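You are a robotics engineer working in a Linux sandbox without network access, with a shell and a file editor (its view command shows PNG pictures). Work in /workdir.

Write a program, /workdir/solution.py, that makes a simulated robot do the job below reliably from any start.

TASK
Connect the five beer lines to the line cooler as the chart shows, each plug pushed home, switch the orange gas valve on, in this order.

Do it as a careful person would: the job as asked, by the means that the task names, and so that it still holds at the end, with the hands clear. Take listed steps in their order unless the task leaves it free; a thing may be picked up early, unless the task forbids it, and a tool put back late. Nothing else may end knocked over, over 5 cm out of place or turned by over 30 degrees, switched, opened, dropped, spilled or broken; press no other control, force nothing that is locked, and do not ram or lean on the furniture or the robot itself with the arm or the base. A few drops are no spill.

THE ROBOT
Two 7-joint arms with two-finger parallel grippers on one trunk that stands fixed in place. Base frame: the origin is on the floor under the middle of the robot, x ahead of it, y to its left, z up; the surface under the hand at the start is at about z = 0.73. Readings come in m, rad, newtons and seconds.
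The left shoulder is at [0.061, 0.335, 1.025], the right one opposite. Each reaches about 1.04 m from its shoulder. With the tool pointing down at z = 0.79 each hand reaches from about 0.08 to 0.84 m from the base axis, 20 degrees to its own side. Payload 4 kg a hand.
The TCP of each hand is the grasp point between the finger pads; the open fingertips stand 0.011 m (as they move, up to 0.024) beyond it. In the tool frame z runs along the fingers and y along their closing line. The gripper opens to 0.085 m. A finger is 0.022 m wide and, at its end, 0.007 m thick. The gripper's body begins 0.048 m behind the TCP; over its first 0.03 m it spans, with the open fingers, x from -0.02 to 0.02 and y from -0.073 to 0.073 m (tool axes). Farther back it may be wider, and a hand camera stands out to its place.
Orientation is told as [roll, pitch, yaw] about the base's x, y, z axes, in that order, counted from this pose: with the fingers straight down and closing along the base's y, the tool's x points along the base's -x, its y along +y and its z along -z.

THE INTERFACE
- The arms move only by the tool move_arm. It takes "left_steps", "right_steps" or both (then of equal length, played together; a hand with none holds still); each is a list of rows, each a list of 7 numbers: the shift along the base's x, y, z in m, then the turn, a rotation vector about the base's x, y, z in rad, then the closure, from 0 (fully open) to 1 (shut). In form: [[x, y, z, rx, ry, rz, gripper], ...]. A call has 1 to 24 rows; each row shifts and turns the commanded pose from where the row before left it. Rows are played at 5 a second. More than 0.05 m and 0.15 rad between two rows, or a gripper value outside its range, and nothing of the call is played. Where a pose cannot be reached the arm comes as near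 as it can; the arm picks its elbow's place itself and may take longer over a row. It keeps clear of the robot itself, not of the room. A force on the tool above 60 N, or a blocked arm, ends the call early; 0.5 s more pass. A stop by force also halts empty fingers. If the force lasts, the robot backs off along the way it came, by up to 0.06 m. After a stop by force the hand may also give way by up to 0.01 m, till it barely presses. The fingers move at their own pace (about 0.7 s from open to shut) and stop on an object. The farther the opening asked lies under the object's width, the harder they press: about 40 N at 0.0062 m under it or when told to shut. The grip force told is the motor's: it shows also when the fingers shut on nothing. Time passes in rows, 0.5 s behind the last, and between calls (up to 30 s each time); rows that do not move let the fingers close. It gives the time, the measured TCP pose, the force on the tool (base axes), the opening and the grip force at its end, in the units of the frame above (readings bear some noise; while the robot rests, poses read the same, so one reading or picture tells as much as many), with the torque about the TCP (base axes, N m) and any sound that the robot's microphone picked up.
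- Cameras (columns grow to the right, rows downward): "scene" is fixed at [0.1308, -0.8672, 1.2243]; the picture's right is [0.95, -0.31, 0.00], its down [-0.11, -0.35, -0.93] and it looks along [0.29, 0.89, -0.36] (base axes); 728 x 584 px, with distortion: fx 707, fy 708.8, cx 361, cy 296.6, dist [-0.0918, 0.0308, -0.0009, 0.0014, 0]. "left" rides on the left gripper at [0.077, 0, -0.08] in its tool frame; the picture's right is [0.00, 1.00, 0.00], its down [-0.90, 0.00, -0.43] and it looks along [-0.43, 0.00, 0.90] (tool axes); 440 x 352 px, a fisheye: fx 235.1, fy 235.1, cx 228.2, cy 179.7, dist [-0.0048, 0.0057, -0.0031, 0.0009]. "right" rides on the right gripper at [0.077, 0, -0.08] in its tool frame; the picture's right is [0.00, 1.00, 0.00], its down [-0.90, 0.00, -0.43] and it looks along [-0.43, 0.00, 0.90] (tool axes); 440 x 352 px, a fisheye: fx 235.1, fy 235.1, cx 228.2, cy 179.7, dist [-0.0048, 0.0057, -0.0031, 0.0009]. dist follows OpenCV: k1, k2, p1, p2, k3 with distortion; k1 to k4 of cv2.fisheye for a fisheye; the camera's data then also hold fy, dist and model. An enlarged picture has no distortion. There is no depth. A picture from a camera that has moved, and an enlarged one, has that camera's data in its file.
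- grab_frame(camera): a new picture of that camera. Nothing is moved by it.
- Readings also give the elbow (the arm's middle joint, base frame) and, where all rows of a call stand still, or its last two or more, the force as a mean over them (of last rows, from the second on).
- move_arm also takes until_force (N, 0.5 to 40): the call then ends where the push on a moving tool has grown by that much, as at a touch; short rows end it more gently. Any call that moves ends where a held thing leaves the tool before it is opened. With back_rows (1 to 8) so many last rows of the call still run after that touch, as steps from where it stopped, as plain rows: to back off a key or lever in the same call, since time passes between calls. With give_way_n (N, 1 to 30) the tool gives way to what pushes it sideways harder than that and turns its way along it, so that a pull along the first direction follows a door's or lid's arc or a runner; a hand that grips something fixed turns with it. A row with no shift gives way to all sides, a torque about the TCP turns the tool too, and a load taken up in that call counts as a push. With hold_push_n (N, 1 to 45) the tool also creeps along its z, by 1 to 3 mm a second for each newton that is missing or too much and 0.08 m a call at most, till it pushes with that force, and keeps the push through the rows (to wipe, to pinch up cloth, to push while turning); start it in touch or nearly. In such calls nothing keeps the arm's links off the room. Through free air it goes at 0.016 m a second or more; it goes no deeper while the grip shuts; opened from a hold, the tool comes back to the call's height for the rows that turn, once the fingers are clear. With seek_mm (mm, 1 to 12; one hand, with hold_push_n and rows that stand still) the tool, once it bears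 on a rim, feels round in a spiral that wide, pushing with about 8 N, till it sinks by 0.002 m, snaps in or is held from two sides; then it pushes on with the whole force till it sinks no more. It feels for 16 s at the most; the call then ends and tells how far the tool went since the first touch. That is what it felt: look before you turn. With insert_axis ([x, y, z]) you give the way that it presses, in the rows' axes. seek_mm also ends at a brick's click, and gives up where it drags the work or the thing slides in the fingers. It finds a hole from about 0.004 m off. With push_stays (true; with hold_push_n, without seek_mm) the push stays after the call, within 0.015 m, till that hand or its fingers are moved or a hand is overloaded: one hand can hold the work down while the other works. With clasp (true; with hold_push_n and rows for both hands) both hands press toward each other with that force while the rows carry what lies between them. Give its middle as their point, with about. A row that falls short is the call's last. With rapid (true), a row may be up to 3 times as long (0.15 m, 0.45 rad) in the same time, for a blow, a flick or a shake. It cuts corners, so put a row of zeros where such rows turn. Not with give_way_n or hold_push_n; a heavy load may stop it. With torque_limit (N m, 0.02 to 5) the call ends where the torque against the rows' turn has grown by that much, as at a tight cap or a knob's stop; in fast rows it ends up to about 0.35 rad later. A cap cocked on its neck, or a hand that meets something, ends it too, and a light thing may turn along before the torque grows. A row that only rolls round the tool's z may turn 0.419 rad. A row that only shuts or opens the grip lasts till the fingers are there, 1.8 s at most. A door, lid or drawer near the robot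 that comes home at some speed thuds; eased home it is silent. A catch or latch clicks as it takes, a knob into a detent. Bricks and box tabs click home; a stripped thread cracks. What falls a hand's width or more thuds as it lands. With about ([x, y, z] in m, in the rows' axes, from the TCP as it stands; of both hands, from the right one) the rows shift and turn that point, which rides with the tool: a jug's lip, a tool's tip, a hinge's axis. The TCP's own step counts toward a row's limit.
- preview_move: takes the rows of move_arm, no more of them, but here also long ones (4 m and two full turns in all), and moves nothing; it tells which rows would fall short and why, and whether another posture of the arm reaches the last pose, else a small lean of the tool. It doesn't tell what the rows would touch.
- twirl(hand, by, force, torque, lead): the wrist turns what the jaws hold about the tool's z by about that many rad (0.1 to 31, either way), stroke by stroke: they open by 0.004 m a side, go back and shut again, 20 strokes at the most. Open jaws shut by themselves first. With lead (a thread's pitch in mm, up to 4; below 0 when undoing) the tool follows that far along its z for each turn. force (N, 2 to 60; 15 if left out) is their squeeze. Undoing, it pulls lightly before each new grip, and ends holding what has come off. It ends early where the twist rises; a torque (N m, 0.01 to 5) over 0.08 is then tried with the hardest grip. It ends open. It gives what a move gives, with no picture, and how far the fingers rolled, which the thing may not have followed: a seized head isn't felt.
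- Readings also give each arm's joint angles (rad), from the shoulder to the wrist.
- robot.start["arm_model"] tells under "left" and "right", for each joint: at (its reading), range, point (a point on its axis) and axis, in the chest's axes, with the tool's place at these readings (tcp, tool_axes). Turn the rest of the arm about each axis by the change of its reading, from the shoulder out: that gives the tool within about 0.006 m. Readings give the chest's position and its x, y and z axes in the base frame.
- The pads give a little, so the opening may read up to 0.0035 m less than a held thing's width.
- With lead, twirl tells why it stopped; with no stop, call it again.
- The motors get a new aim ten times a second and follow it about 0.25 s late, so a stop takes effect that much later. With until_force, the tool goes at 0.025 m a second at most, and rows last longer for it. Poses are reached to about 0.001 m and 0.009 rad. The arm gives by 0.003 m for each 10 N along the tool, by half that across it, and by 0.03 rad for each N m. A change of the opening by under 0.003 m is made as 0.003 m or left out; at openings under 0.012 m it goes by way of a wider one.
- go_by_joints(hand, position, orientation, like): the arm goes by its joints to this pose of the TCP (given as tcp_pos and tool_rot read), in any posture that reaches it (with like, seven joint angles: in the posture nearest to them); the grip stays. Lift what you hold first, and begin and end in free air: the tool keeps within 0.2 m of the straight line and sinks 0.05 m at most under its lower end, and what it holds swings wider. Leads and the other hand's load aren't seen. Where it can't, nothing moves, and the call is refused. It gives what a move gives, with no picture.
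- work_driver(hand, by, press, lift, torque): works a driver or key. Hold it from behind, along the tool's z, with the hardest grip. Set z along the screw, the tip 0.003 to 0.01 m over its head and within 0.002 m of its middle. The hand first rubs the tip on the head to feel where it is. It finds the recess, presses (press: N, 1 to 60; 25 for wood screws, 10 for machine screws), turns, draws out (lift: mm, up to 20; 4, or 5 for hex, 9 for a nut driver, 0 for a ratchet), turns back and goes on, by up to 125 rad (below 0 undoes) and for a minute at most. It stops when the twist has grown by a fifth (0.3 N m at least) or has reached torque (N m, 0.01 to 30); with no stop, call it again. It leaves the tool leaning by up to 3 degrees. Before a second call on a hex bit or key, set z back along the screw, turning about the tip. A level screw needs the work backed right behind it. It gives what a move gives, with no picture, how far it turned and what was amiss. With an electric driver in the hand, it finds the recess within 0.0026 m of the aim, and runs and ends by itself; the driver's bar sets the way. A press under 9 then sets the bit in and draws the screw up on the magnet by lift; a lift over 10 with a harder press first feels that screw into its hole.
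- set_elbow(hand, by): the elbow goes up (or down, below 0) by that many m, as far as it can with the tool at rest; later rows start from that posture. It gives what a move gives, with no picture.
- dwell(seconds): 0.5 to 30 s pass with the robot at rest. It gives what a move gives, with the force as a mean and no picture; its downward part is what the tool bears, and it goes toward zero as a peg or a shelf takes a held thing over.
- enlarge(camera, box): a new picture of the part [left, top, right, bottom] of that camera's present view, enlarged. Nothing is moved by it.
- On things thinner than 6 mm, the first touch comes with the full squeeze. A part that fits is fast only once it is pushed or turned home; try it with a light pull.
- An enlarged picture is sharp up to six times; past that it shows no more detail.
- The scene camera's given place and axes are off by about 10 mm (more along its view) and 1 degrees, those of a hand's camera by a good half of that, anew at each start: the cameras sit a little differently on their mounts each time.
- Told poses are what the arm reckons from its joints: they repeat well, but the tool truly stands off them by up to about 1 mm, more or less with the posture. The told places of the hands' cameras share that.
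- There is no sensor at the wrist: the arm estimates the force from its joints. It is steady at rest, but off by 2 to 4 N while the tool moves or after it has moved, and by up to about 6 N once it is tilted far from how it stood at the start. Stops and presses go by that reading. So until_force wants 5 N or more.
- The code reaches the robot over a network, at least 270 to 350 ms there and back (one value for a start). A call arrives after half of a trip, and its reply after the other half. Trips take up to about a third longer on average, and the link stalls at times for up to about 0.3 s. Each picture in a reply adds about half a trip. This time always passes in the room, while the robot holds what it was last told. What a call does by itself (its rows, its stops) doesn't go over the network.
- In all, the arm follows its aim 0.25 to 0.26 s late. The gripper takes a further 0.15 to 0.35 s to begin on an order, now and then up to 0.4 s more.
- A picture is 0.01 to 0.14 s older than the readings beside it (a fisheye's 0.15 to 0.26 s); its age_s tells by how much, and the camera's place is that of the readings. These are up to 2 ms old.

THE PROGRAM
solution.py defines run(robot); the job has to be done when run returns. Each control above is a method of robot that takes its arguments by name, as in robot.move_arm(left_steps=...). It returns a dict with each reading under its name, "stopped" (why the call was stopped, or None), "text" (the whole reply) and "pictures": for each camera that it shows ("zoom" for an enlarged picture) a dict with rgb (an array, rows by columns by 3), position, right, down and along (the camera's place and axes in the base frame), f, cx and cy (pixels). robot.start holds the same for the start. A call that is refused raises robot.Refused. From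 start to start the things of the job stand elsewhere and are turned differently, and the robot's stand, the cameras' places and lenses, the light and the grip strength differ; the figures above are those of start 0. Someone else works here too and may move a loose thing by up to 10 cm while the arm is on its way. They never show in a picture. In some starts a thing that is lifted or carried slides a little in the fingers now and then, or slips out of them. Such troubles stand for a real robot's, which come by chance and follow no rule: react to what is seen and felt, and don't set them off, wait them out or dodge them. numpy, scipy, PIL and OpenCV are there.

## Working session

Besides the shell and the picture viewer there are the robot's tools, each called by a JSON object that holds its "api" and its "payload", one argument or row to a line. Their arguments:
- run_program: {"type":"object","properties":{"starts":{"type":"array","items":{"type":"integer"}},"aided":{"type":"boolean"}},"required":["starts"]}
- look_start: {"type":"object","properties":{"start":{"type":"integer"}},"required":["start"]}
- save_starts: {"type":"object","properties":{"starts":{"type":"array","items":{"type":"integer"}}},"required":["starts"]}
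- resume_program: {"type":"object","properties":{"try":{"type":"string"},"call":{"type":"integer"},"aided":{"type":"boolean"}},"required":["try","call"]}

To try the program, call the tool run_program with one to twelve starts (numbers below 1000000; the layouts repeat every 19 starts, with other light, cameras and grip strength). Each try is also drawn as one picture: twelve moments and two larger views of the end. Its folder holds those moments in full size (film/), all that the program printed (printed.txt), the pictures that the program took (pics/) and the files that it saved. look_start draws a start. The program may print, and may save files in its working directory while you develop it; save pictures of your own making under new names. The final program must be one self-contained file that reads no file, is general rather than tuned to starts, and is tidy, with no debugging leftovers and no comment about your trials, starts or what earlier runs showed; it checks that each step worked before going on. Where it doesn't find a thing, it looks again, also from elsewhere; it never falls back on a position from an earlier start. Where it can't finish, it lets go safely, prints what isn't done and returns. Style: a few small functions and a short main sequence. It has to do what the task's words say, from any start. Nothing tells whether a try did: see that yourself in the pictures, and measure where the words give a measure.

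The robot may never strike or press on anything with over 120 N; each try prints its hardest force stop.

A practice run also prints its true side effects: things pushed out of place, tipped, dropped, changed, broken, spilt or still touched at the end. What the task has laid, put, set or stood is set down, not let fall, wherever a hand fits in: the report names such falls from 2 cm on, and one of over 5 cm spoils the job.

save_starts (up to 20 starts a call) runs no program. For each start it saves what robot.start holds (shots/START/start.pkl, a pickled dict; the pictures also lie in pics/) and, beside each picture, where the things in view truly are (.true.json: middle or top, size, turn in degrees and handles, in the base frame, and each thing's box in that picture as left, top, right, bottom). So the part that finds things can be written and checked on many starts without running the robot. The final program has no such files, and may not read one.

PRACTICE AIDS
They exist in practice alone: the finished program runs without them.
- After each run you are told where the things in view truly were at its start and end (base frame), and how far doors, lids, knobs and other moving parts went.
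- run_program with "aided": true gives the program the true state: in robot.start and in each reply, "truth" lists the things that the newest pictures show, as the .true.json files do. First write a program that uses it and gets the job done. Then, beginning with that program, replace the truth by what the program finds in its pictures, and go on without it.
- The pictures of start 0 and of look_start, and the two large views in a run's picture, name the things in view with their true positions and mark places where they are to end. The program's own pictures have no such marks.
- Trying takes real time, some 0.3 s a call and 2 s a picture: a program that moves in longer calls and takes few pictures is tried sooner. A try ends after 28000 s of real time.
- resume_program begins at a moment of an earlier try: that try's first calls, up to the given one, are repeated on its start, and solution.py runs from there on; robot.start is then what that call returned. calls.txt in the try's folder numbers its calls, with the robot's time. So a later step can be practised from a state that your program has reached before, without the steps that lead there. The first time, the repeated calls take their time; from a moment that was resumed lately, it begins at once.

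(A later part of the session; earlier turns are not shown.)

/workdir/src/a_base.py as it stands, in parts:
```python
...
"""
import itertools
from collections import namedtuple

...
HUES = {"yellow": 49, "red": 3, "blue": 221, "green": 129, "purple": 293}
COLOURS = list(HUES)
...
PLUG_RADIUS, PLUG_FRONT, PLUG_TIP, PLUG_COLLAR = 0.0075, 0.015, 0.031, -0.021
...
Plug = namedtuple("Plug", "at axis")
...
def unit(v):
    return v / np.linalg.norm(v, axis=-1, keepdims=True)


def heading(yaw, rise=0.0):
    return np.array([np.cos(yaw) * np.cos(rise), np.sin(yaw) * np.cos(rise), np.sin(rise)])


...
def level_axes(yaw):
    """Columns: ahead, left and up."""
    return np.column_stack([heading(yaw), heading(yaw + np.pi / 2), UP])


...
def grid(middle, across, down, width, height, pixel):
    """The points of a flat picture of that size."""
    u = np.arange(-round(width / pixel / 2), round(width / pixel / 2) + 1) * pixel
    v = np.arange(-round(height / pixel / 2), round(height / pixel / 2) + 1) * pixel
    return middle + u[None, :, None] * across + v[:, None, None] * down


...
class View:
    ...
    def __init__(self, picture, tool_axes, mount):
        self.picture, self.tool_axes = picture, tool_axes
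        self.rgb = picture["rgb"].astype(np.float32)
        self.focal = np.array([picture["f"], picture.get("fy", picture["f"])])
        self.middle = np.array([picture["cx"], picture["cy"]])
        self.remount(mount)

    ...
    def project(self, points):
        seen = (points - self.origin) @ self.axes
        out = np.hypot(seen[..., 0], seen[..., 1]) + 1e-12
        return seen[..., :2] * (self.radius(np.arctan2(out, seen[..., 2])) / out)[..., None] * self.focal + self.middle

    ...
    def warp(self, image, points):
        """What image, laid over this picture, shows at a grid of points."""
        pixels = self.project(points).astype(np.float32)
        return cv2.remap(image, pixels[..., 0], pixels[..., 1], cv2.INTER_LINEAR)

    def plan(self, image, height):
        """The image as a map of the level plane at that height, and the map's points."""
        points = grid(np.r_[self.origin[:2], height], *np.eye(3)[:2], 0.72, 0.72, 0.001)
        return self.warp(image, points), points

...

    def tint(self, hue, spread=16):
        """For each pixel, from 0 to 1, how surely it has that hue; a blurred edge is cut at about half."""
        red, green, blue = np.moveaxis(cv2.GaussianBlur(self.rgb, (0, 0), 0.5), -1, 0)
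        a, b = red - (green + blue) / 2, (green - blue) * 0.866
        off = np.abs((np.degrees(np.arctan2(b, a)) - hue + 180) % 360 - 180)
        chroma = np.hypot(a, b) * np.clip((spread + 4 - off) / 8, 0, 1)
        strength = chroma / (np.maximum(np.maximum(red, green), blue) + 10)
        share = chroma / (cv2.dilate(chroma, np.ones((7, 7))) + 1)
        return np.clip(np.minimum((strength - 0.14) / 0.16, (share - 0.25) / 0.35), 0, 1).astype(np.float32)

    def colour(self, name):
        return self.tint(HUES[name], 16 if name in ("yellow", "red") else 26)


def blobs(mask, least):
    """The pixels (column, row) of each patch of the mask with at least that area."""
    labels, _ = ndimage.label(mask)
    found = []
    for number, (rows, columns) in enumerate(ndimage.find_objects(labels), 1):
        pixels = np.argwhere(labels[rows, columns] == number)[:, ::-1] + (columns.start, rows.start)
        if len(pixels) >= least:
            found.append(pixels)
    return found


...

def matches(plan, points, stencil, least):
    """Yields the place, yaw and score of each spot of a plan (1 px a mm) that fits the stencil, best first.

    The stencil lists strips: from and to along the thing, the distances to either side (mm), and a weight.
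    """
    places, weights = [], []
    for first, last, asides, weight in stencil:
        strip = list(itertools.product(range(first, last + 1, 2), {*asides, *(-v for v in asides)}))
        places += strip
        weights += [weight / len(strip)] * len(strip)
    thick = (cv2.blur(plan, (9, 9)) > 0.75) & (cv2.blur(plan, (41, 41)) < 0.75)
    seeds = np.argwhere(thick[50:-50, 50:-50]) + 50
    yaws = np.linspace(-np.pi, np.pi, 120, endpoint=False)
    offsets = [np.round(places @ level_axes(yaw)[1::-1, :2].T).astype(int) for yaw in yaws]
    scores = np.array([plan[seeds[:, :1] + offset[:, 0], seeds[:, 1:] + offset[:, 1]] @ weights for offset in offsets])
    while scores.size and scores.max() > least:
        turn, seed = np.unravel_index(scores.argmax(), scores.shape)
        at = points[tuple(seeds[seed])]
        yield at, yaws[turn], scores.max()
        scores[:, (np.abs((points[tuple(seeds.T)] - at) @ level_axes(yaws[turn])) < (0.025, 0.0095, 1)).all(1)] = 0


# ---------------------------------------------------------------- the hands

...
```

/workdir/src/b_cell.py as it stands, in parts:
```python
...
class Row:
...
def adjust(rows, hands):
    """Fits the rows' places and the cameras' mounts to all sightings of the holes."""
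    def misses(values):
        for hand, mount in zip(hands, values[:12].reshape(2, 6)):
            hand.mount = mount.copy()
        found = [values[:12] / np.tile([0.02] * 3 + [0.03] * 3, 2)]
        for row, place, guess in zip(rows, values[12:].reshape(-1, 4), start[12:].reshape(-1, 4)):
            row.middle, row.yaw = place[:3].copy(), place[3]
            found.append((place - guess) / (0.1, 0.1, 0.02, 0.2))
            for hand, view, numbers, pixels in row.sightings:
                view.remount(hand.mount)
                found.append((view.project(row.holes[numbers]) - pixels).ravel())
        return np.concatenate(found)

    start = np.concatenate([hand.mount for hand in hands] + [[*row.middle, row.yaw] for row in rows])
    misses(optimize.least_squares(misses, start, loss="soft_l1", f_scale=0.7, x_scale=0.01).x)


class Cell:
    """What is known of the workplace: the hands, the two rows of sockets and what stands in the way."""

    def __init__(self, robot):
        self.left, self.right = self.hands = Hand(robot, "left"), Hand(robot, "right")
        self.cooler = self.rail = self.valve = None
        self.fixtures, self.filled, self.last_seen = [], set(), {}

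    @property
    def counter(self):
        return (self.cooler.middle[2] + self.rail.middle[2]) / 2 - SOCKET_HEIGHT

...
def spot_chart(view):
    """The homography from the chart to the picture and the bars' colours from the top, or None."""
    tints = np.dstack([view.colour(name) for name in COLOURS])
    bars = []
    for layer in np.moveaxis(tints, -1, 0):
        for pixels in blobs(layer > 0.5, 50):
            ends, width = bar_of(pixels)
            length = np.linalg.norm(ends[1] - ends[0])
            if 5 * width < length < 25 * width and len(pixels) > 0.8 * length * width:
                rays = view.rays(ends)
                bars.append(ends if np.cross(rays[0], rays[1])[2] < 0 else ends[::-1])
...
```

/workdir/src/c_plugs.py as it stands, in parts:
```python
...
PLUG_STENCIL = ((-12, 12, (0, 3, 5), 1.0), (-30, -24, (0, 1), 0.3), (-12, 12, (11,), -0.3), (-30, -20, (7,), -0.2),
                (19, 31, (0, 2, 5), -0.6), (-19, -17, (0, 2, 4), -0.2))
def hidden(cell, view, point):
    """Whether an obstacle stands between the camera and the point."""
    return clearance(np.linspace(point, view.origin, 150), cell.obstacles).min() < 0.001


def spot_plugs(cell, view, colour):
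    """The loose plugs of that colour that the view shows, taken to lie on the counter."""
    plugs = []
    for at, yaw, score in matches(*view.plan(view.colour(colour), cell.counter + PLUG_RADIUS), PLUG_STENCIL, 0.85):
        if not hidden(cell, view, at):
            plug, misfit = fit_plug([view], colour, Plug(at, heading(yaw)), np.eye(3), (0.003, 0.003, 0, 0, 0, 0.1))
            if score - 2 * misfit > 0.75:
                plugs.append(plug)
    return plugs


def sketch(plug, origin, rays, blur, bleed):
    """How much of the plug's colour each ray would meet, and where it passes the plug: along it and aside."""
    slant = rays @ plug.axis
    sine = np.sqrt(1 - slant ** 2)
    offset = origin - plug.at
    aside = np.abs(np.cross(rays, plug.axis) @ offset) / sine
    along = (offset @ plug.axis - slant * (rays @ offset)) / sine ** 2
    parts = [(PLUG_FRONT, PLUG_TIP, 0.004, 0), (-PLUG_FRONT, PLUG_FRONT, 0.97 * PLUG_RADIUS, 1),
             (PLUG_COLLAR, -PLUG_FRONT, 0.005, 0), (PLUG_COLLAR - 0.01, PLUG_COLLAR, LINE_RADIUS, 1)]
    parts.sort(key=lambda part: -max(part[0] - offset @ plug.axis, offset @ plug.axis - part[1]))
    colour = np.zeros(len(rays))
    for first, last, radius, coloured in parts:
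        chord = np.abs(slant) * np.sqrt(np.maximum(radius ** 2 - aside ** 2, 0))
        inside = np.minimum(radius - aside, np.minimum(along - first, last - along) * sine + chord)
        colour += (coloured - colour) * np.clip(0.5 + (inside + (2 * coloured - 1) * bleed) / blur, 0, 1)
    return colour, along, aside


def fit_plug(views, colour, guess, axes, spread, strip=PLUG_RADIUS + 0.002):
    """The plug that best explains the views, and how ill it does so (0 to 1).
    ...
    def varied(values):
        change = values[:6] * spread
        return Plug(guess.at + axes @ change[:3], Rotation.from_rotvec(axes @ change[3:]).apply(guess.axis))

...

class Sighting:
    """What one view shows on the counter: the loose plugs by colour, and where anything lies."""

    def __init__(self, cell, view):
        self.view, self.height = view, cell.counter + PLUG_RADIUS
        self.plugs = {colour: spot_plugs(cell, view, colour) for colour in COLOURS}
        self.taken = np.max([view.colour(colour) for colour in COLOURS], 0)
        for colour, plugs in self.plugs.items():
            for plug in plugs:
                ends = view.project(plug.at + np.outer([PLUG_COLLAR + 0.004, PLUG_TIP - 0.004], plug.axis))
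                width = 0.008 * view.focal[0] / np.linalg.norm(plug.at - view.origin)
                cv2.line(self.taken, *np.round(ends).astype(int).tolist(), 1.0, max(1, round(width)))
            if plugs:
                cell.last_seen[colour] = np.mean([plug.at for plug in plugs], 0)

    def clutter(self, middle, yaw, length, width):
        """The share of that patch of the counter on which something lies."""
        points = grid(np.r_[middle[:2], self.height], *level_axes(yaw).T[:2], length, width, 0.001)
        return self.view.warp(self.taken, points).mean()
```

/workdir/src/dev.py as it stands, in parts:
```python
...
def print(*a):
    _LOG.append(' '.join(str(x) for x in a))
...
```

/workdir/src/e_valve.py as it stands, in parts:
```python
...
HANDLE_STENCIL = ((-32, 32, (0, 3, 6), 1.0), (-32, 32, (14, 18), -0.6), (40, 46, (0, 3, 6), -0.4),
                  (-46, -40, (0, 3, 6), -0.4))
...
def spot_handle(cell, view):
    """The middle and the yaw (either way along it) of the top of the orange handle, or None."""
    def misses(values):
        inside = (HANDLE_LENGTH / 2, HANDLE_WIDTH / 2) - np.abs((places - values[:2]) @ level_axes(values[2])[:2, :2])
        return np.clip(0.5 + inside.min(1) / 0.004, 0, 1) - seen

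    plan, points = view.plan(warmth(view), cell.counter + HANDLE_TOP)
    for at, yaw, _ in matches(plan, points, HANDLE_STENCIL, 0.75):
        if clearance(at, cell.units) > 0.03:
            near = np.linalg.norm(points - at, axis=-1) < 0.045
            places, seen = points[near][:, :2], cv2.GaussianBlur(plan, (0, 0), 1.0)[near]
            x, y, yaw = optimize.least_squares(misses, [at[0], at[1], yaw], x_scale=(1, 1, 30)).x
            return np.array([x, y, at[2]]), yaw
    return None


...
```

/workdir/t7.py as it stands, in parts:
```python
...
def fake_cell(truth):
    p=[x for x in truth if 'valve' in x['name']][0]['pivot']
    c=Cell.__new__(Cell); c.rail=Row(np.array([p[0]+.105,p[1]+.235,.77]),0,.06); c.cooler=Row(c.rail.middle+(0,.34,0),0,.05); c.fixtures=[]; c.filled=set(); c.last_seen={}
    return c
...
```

View /workdir/v/a.png

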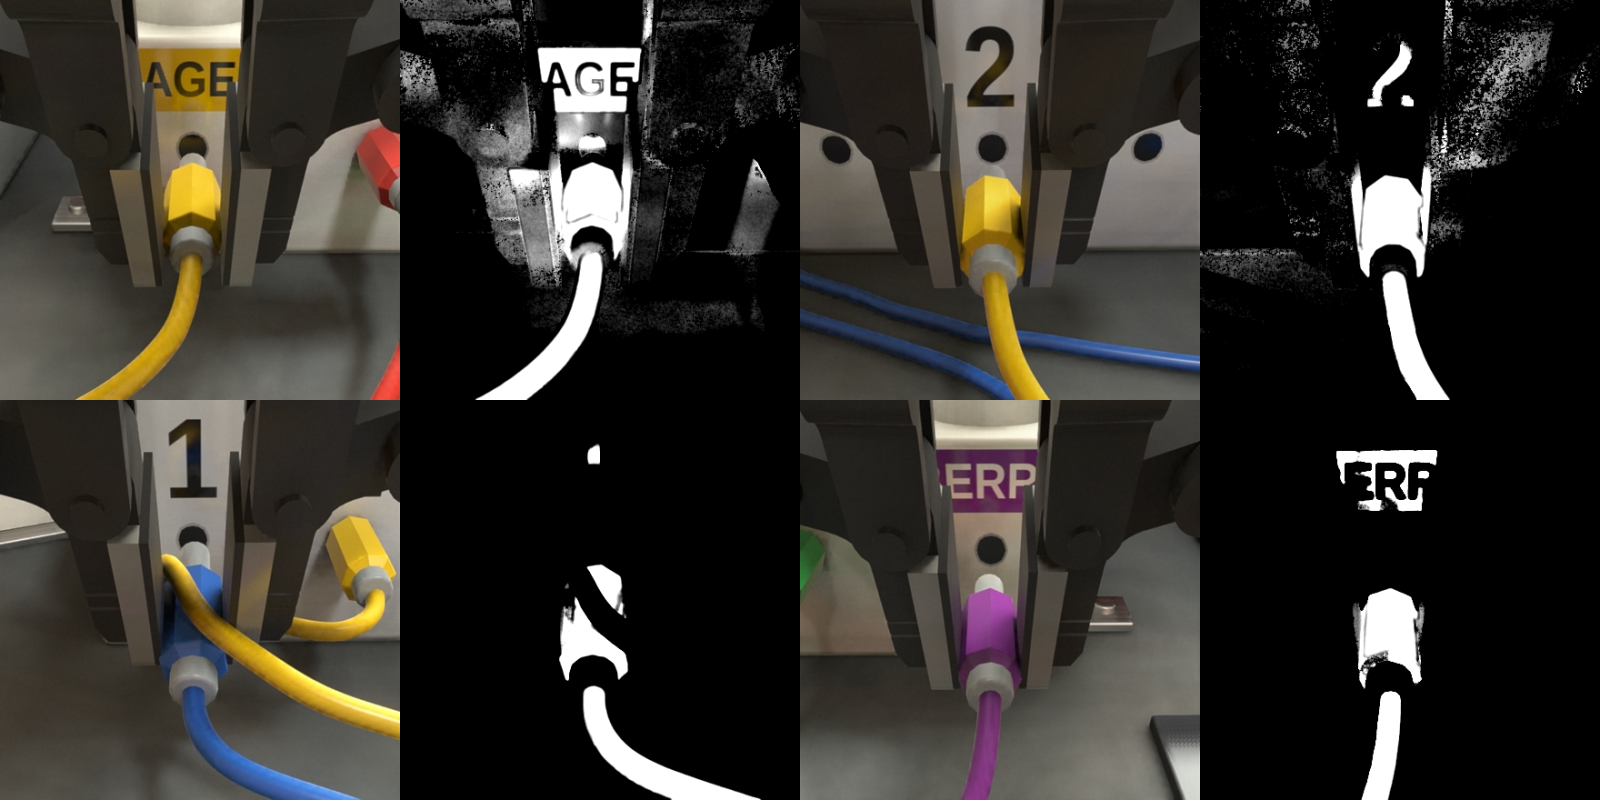

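```bash
cd /workdir; python3 - <<'E'
p='src/a_base.py'; s=open(p).read()
old=s[s.index("    def tint(self"):s.index("def blobs")]
new='''    def tint(self, hue, spread):
        """For each pixel, from 0 to 1, how surely it has that hue; a blurred edge is cut at about half."""
        red, green, blue = np.moveaxis(cv2.GaussianBlur(self.rgb, (0, 0), 0.5), -1, 0)
        a, b = red - (green + blue) / 2, (green - blue) * 0.866
        off = np.abs((np.degrees(np.arctan2(b, a)) - hue + 180) % 360 - 180)
        chroma = np.hypot(a, b) * np.clip((spread + 4 - off) / 8, 0, 1)
        strength = chroma / (np.maximum(np.maximum(red, green), blue) + 15)
        share = chroma / (cv2.dilate(chroma, np.ones((7, 7))) + 1)
        return np.clip(np.minimum((strength - 0.14) / 0.16, (share - 0.25) / 0.35), 0, 1).astype(np.float32)

    @functools.cached_property
    def tints(self):
        return {name: self.tint(hue, 16 if name in ("yellow", "red") else 26) for name, hue in HUES.items()}

    def others(self, colour):
        """For each pixel, how surely it shows a line of another colour."""
        return np.max([tint for name, tint in self.tints.items() if name != colour], 0)


def white_balanced(rgb):
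    """The picture without the colour cast that its greyish parts show."""
    pixels = rgb.reshape(-1, 3)[::7].astype(np.float32)
    most, least = pixels.max(1), pixels.min(1)
    greyish = pixels[(least > 0.65 * most) & (least > 25) & (most < 250)]
    cast = np.median(greyish / greyish.mean(1, keepdims=True), 0) if len(greyish) > 100 else np.ones(3)
    return (rgb / cast).astype(np.float32)


'''
s=s.replace(old,new).replace('self.rgb = picture["rgb"].astype(np.float32)','self.rgb = white_balanced(picture["rgb"])').replace("import itertools\n","import functools\nimport itertools\n")
old=s[s.index("def matches"):s.index("# ---------------------------------------------------------------- the hands")]
new='''def matches(plan, unseen, points, stencil, least):
    """Yields the place, yaw and score of each spot of a plan (1 px a mm) that fits the stencil, best first.

    The stencil lists strips: from and to along the thing, the distances to either side (mm), and a weight.
    What is unseen near the thing counts mostly for it and never against it.
    """
    places, weights = [], []
    for first, last, asides, weight in stencil:
        strip = list(itertools.product(range(first, last + 1, 2), {*asides, *(-v for v in asides)}))
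        places += strip
        weights += [weight / len(strip)] * len(strip)
    filled = np.minimum(plan + 0.8 * np.minimum(unseen, cv2.dilate(plan, np.ones((11, 11)))), 1)
    layers, layer = np.stack([plan, filled]), np.greater(weights, 0).astype(int)
    thick = (cv2.blur(filled, (9, 9)) > 0.7) & (cv2.blur(plan, (41, 41)) < 0.75)
    seeds = np.argwhere(thick[50:-50, 50:-50]) + 50
    yaws = np.linspace(-np.pi, np.pi, 120, endpoint=False)
    offsets = [np.round(places @ level_axes(yaw)[1::-1, :2].T).astype(int) for yaw in yaws]
    scores = np.array([layers[layer, seeds[:, :1] + at[:, 0], seeds[:, 1:] + at[:, 1]] @ weights for at in offsets])
    while scores.size and scores.max() > least:
        turn, seed = np.unravel_index(scores.argmax(), scores.shape)
        at = points[tuple(seeds[seed])]
        yield at, yaws[turn], scores.max()
        scores[:, (np.abs((points[tuple(seeds.T)] - at) @ level_axes(yaws[turn])) < (0.025, 0.0095, 1)).all(1)] = 0


'''
s=s.replace(old,new)
open(p,'w').write(s)
p='src/b_cell.py'; s=open(p).read()
s=s.replace("np.dstack([view.colour(name) for name in COLOURS])","np.dstack([view.tints[name] for name in COLOURS])").replace("view.colour(name)","view.tints[name]")
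open(p,'w').write(s)
p='src/e_valve.py'; s=open(p).read()
s=s.replace("matches(plan, points, HANDLE_STENCIL","matches(plan, 0, points, HANDLE_STENCIL")
open(p,'w').write(s)
p='src/c_plugs.py'; s=open(p).read()
old=s[s.index("def spot_plugs"):s.index("def sketch")]
new='''def spot_plugs(cell, view, colour):
    """The loose plugs of that colour that the view shows, taken to lie on the counter."""
    (plan, points), (unseen, _) = (view.plan(image, cell.counter + PLUG_RADIUS)
                                   for image in (view.tints[colour], view.others(colour)))
    plugs = []
    for at, yaw, score in matches(plan, unseen, points, PLUG_STENCIL, 0.85):
        if not hidden(cell, view, at):
            plug, misfit = fit_plug([view], colour, Plug(at, heading(yaw)), np.eye(3), (0.003, 0.003, 0, 0, 0, 0.1))
            DBG.append((colour, plug, score, misfit))
            if score - 2 * misfit > 0.75:
                plugs.append(plug)
    return plugs


DBG = []
'''
s=s.replace(old,new)
old=s[s.index("    def misses(values):"):s.index("class Sighting")]
new='''    def misses(values):
        found = [(sketch(varied(values), origin, rays, blur, 0.0002 * values[6])[0] - seen) * weights * 0.6
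                 for origin, rays, seen, weights in samples]
        return np.concatenate([*found, values])

    images, values = [np.dstack([view.tints[colour], view.others(colour)]) for view in views], np.zeros(7)
    for blur in (0.005, 0.0025, 0.0012):
        plug, samples = varied(values), []
        for view, image in zip(views, images):
            across = unit(np.cross(plug.axis, plug.at - view.origin))
            points = grid(plug.at, across, unit(np.cross(plug.at - view.origin, across)), 0.028, 0.07, 0.0005)
            own, other = np.moveaxis(view.warp(image, points), -1, 0)
            clear = 1 - cv2.dilate(other, np.ones((5, 5)))
            seen, share = (cv2.GaussianBlur(layer, (0, 0), blur / 0.002).ravel() for layer in (own * clear, clear))
            rays = unit(points.reshape(-1, 3) - view.origin)
            _, along, aside = sketch(plug, view.origin, rays, blur, 0)
            near = (aside < strip) & (along > PLUG_COLLAR - 0.004) & (along < PLUG_TIP + 0.003)
            samples.append((view.origin, rays[near], (seen / (share + 1e-3))[near], clear.ravel()[near]))
        result = optimize.least_squares(misses, values, max_nfev=25)
        values = result.x
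    weights = np.concatenate([sample[3] for sample in samples])
    return varied(values), np.abs(result.fun[:-7]).sum() / 0.6 / weights.sum() if weights.mean() > 0.3 else 1.0


'''
s=s.replace(old,new).replace("np.max([view.colour(colour) for colour in COLOURS], 0)","view.others(None)")
open(p,'w').write(s)
E
cat > tools/detect.py <<'E'
import sys,time; sys.path.insert(0,'/workdir/tools'); sys.path.insert(0,'/workdir')
from off import *
import off
from t7 import fake_cell
def cell_of(d):
    for f in sorted(glob.glob(d+'/v*valve*.pkl')+glob.glob(d+'/v*handle*.pkl')):
        T=view(f).d['truth']
        if T and any('valve' in x['name'] for x in T): return fake_cell(T)
if __name__=='__main__':
  good=[];bad=[]
  for r in sys.argv[2:]:
    d='/workdir/runs/'+r; c=cell_of(d)
    for f in sorted(glob.glob(d+'/v*'+sys.argv[1]+'*.pkl')):
        v=view(f); T=v.d['truth']; out=[]
        for col in COLOURS:
            DBG.clear(); ps=spot_plugs(c,v,col)
            tr=[np.array(x['centre']) for x in T if x['name']==col+' plug' and x['centre'][2]<0.755]
            hit=set()
            for _,p,sc,m in DBG:
                e=[np.linalg.norm((p.at+.005*p.axis-x)[:2]) for x in tr] or [1]; k=int(np.argmin(e)); q=sc-2*m
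                if e[k]<.008:
                    hit.add(k); good.append(q)
                    if q<0.8 or e[k]>.003: out.append(f'{col} weak {sc:.2f} {m:.2f} e{1000*e[k]:.1f}')
                else:
                    bad.append(q)
                    if q>0.6: out.append(f'{col} FALSE {sc:.2f} {m:.2f} {p.at[:2]} e{1000*e[k]:.0f}')
            for k,x in enumerate(tr):
                px=v.project(x)
                if k not in hit and 30<px[0]<410 and 20<px[1]<v.rgb.shape[0]-20 and (v.rays(px)@v.tool_axes)[0]<-0.08 and np.abs(x-v.origin)[:2].max()<.3: out.append(f'{col} MISS {px.round()}')
        if out: print(r,v.name,out)
  print('good',len(good),np.percentile(good,[0,2,5,25,50]),'bad',len(bad),np.percentile(bad or [0],[50,90,100]))
E
time python3 tools/detect.py find_plug 011_start0 011_start8 010_start0;  time python3 tools/detect.py close_in 011_start0 011_start8 010_start0
```

```text
011_start0 v022_find_plug.pkl ['blue FALSE 0.97 0.12 [0.4579 0.0838] e249']
011_start0 v025_find_plug.pkl ['blue FALSE 0.99 0.12 [0.4577 0.0838] e249']
011_start0 v028_find_plug.pkl ['red FALSE 1.27 0.08 [0.5651 0.1603] e1000', 'red FALSE 1.00 0.16 [ 0.5682 -0.0968] e1000', 'blue FALSE 0.95 0.17 [0.4579 0.0792] e264']
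011_start0 v031_find_plug.pkl ['red FALSE 0.97 0.17 [ 0.5692 -0.0972] e1000', 'green FALSE 1.13 0.11 [ 0.5676 -0.231 ] e242', 'purple FALSE 0.95 0.13 [0.4592 0.1047] e153']
011_start0 v033_find_plug.pkl ['red FALSE 1.00 0.14 [ 0.5725 -0.0991] e1000', 'blue FALSE 0.94 0.16 [0.4576 0.0769] e266', 'green FALSE 1.07 0.12 [ 0.5706 -0.2327] e245', 'purple FALSE 0.94 0.15 [0.4589 0.0979] e160']
011_start0 v035_find_plug.pkl ['red FALSE 1.00 0.14 [ 0.5728 -0.099 ] e1000', 'blue FALSE 0.94 0.16 [0.4578 0.0789] e264', 'green FALSE 1.06 0.13 [ 0.5709 -0.2327] e245', 'purple FALSE 0.92 0.15 [0.4591 0.0978] e160']
011_start0 v037_find_plug.pkl ['red FALSE 1.00 0.14 [ 0.5728 -0.0991] e1000', 'blue FALSE 0.93 0.16 [0.4575 0.0773] e266', 'green FALSE 1.06 0.13 [ 0.571  -0.2329] e245', 'purple FALSE 0.93 0.15 [0.4589 0.0985] e160']
011_start0 v039_find_plug.pkl ['red FALSE 0.99 0.14 [ 0.5728 -0.0988] e1000', 'blue FALSE 0.93 0.16 [0.4579 0.0788] e264', 'green FALSE 1.07 0.12 [ 0.5709 -0.2324] e245', 'purple FALSE 0.93 0.14 [0.459  0.0969] e161']
011_start0 v041_find_plug.pkl ['red FALSE 1.00 0.14 [ 0.5725 -0.0989] e1000', 'blue FALSE 0.93 0.15 [0.4575 0.0757] e267', 'green FALSE 1.08 0.12 [ 0.5706 -0.2325] e245', 'purple FALSE 0.91 0.15 [0.4589 0.0978] e160']
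011_start0 v043_find_plug.pkl ['red FALSE 0.99 0.14 [ 0.5727 -0.0989] e1000', 'blue FALSE 0.94 0.16 [0.4576 0.0757] e267', 'green FALSE 1.06 0.12 [ 0.5708 -0.2326] e245', 'purple FALSE 0.94 0.14 [0.459  0.0988] e159']
011_start0 v045_find_plug.pkl ['red FALSE 1.00 0.14 [ 0.5727 -0.0991] e1000', 'blue FALSE 0.94 0.15 [0.4576 0.0767] e266', 'green FALSE 1.07 0.12 [ 0.5709 -0.2327] e245', 'purple FALSE 0.92 0.14 [0.4588 0.0981] e160']
011_start8 v029_find_plug.pkl ['red FALSE 1.00 0.13 [0.4738 0.0127] e1000']
011_start8 v032_find_plug.pkl ['red FALSE 0.98 0.14 [0.472  0.0125] e1000', 'green FALSE 1.09 0.15 [ 0.4714 -0.1221] e165']
011_start8 v041_find_plug.pkl ['yellow FALSE 1.24 0.08 [0.4685 0.3236] e1000', 'blue FALSE 0.99 0.15 [0.6511 0.569 ] e166', 'green FALSE 1.03 0.20 [0.5671 0.6374] e1000', 'green FALSE 1.02 0.17 [0.6075 0.5513] e1000']
011_start8 v044_find_plug.pkl ['yellow FALSE 1.24 0.07 [0.4717 0.3225] e1000', 'blue FALSE 0.96 0.15 [0.6596 0.5659] e172', 'green FALSE 1.00 0.17 [0.6121 0.55  ] e1000', 'green FALSE 1.00 0.19 [0.567  0.6456] e1000', 'purple FALSE 1.00 0.18 [0.5748 0.5375] e351']
011_start8 v045_find_plug.pkl ['yellow FALSE 1.24 0.08 [0.4719 0.3214] e1000', 'blue FALSE 0.97 0.17 [0.6078 0.677 ] e219', 'blue FALSE 0.94 0.16 [0.6599 0.5656] e172', 'green FALSE 0.99 0.18 [0.6126 0.5491] e1000', 'purple FALSE 0.97 0.18 [0.575  0.5373] e351']
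011_start8 v046_find_plug.pkl ['green FALSE 0.99 0.16 [0.6212 0.5581] e1000', 'purple FALSE 1.03 0.16 [0.5778 0.5401] e355']
011_start8 v049_find_plug.pkl ['yellow FALSE 1.30 0.05 [0.4572 0.3207] e1000', 'red FALSE 0.96 0.13 [0.6639 0.579 ] e1000', 'red FALSE 0.95 0.15 [0.6362 0.6381] e1000', 'blue FALSE 1.04 0.16 [0.6234 0.5609] e138', 'blue FALSE 1.03 0.19 [0.6022 0.6057] e155', 'blue FALSE 0.86 0.07 [0.5688 0.6767] e197']
011_start8 v052_find_plug.pkl ['yellow FALSE 1.30 0.05 [0.4577 0.3214] e1000', 'yellow FALSE 0.85 0.10 [0.7193 0.6055] e1000', 'red FALSE 0.95 0.12 [0.6643 0.58  ] e1000', 'red FALSE 0.94 0.15 [0.6357 0.6411] e1000', 'blue FALSE 1.05 0.16 [0.6237 0.5617] e337', 'blue FALSE 1.04 0.18 [0.6025 0.6068] e362']
011_start8 v053_find_plug.pkl ['red FALSE 0.92 0.13 [0.6646 0.5793] e1000', 'blue FALSE 1.02 0.16 [0.6238 0.5616] e337', 'blue FALSE 1.01 0.18 [0.6029 0.606 ] e362']
011_start8 v054_find_plug.pkl ['yellow FALSE 1.22 0.09 [0.4653 0.3268] e1000', 'red FALSE 0.91 0.11 [0.6975 0.6076] e1000', 'red FALSE 0.86 0.11 [0.6977 0.6077] e1000', 'blue FALSE 1.00 0.14 [0.6445 0.5795] e365', 'green FALSE 1.06 0.17 [0.6039 0.5569] e1000', 'green FALSE 1.04 0.19 [0.5841 0.5989] e1000', 'purple FALSE 1.25 0.07 [0.4662 0.27  ] e1000']
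011_start8 v057_find_plug.pkl ['yellow FALSE 1.13 0.10 [0.4712 0.343 ] e1000', 'red FALSE 1.20 0.08 [0.472  0.2304] e1000', 'green FALSE 1.26 0.06 [0.4722 0.1737] e1000', 'purple FALSE 1.25 0.07 [0.4718 0.2861] e1000']
011_start8 v059_find_plug.pkl ['yellow FALSE 1.17 0.09 [0.4735 0.3324] e1000', 'red FALSE 1.23 0.07 [0.4748 0.2196] e1000', 'green FALSE 1.00 0.14 [0.6161 0.5638] e1000', 'purple FALSE 1.24 0.07 [0.4748 0.2752] e1000', 'purple FALSE 1.08 0.16 [0.5761 0.5416] e1000']
011_start8 v061_find_plug.pkl ['yellow FALSE 1.18 0.09 [0.4729 0.3325] e1000', 'red FALSE 1.23 0.07 [0.4743 0.2197] e1000', 'green FALSE 1.00 0.14 [0.6156 0.5642] e1000', 'purple FALSE 1.23 0.07 [0.4743 0.2755] e1000', 'purple FALSE 1.07 0.16 [0.576  0.5418] e1000', 'purple FALSE 1.00 0.20 [0.5504 0.5969] e1000']
011_start8 v063_find_plug.pkl ['yellow FALSE 1.19 0.09 [0.4729 0.3323] e1000', 'red FALSE 1.24 0.07 [0.4742 0.2195] e1000', 'green FALSE 1.01 0.14 [0.6155 0.5639] e1000', 'purple FALSE 1.25 0.07 [0.4742 0.2751] e1000', 'purple FALSE 1.07 0.16 [0.5759 0.5418] e1000']
011_start8 v065_find_plug.pkl ['yellow FALSE 1.17 0.09 [0.4729 0.3325] e1000', 'red FALSE 1.23 0.07 [0.4744 0.2198] e1000', 'green FALSE 1.01 0.15 [0.6153 0.5642] e1000', 'purple FALSE 1.25 0.07 [0.4743 0.2754] e1000', 'purple FALSE 1.07 0.15 [0.576  0.5416] e1000']
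011_start8 v067_find_plug.pkl ['yellow FALSE 1.16 0.09 [0.4729 0.3325] e1000', 'red FALSE 1.24 0.07 [0.4742 0.2198] e1000', 'green FALSE 1.01 0.15 [0.6153 0.5643] e1000', 'purple FALSE 1.25 0.07 [0.4742 0.2755] e1000', 'purple FALSE 1.07 0.15 [0.5759 0.5416] e1000']
011_start8 v069_find_plug.pkl ['yellow FALSE 1.17 0.09 [0.4731 0.3325] e1000', 'red FALSE 1.24 0.07 [0.4746 0.2199] e1000', 'green FALSE 1.00 0.15 [0.6154 0.5642] e1000', 'purple FALSE 1.24 0.07 [0.4745 0.2756] e1000', 'purple FALSE 1.07 0.16 [0.5761 0.5417] e1000']
010_start0 v019_find_plug.pkl ['blue FALSE 0.93 0.15 [0.4576 0.0761] e267', 'blue FALSE 0.89 0.14 [0.4972 0.0745] e264']
010_start0 v023_find_plug.pkl ['blue FALSE 0.94 0.16 [0.458  0.0756] e267', 'green FALSE 1.14 0.10 [ 0.5689 -0.2308] e232', 'purple FALSE 0.96 0.13 [0.4593 0.1012] e156']
010_start0 v027_find_plug.pkl ['blue FALSE 0.99 0.13 [0.4581 0.085 ] e248', 'purple FALSE 0.92 0.14 [0.4568 0.0784] e180']
010_start0 v033_find_plug.pkl ['red FALSE 0.95 0.16 [ 0.5733 -0.0792] e169', 'green FALSE 1.10 0.12 [ 0.5719 -0.2134] e1000']
010_start0 v035_find_plug.pkl ['green FALSE 1.12 0.11 [ 0.5732 -0.208 ] e1000']
010_start0 v037_find_plug.pkl ['yellow FALSE 1.06 0.20 [ 0.4816 -0.4034] e817', 'yellow FALSE 1.03 0.15 [ 0.483 -0.363] e768', 'green FALSE 1.15 0.11 [ 0.5761 -0.2059] e1000']
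010_start0 v039_find_plug.pkl ['green FALSE 1.15 0.11 [ 0.5718 -0.207 ] e1000']
010_start0 v041_find_plug.pkl ['green FALSE 1.11 0.11 [ 0.5706 -0.2098] e1000']
good 77 [0.8963 0.9366 1.0644 1.1534 1.2183] bad 216 [0.6323 1.0368 1.2095]
011_start0 v023_close_in.pkl ['green MISS [164. 417.]']
011_start0 v026_close_in.pkl ['green weak 1.07 0.14 e1.3']
011_start8 v025_close_in.pkl ['yellow FALSE 0.92 0.14 [0.3153 0.0797] e263']
011_start8 v030_close_in.pkl ['red FALSE 1.08 0.11 [0.4725 0.056 ] e1000', 'red FALSE 0.95 0.10 [0.4728 0.0594] e1000', 'red FALSE 0.87 0.12 [0.4728 0.0582] e1000']
011_start8 v036_close_in.pkl ['yellow weak 1.24 0.04 e4.5']
011_start8 v039_close_in.pkl ['purple MISS [ 94. 377.]']
011_start8 v050_close_in.pkl ['green FALSE 0.87 0.13 [0.6466 0.6444] e1000']
good 53 [0.7968 0.9209 0.9695 1.0652 1.181 ] bad 64 [0.4569 0.5781 0.8727]
real	1m3.993s
user	1m47.963s
sys	0m2.527s

real	0m33.987s
user	0m50.405s
sys	0m2.409s
```

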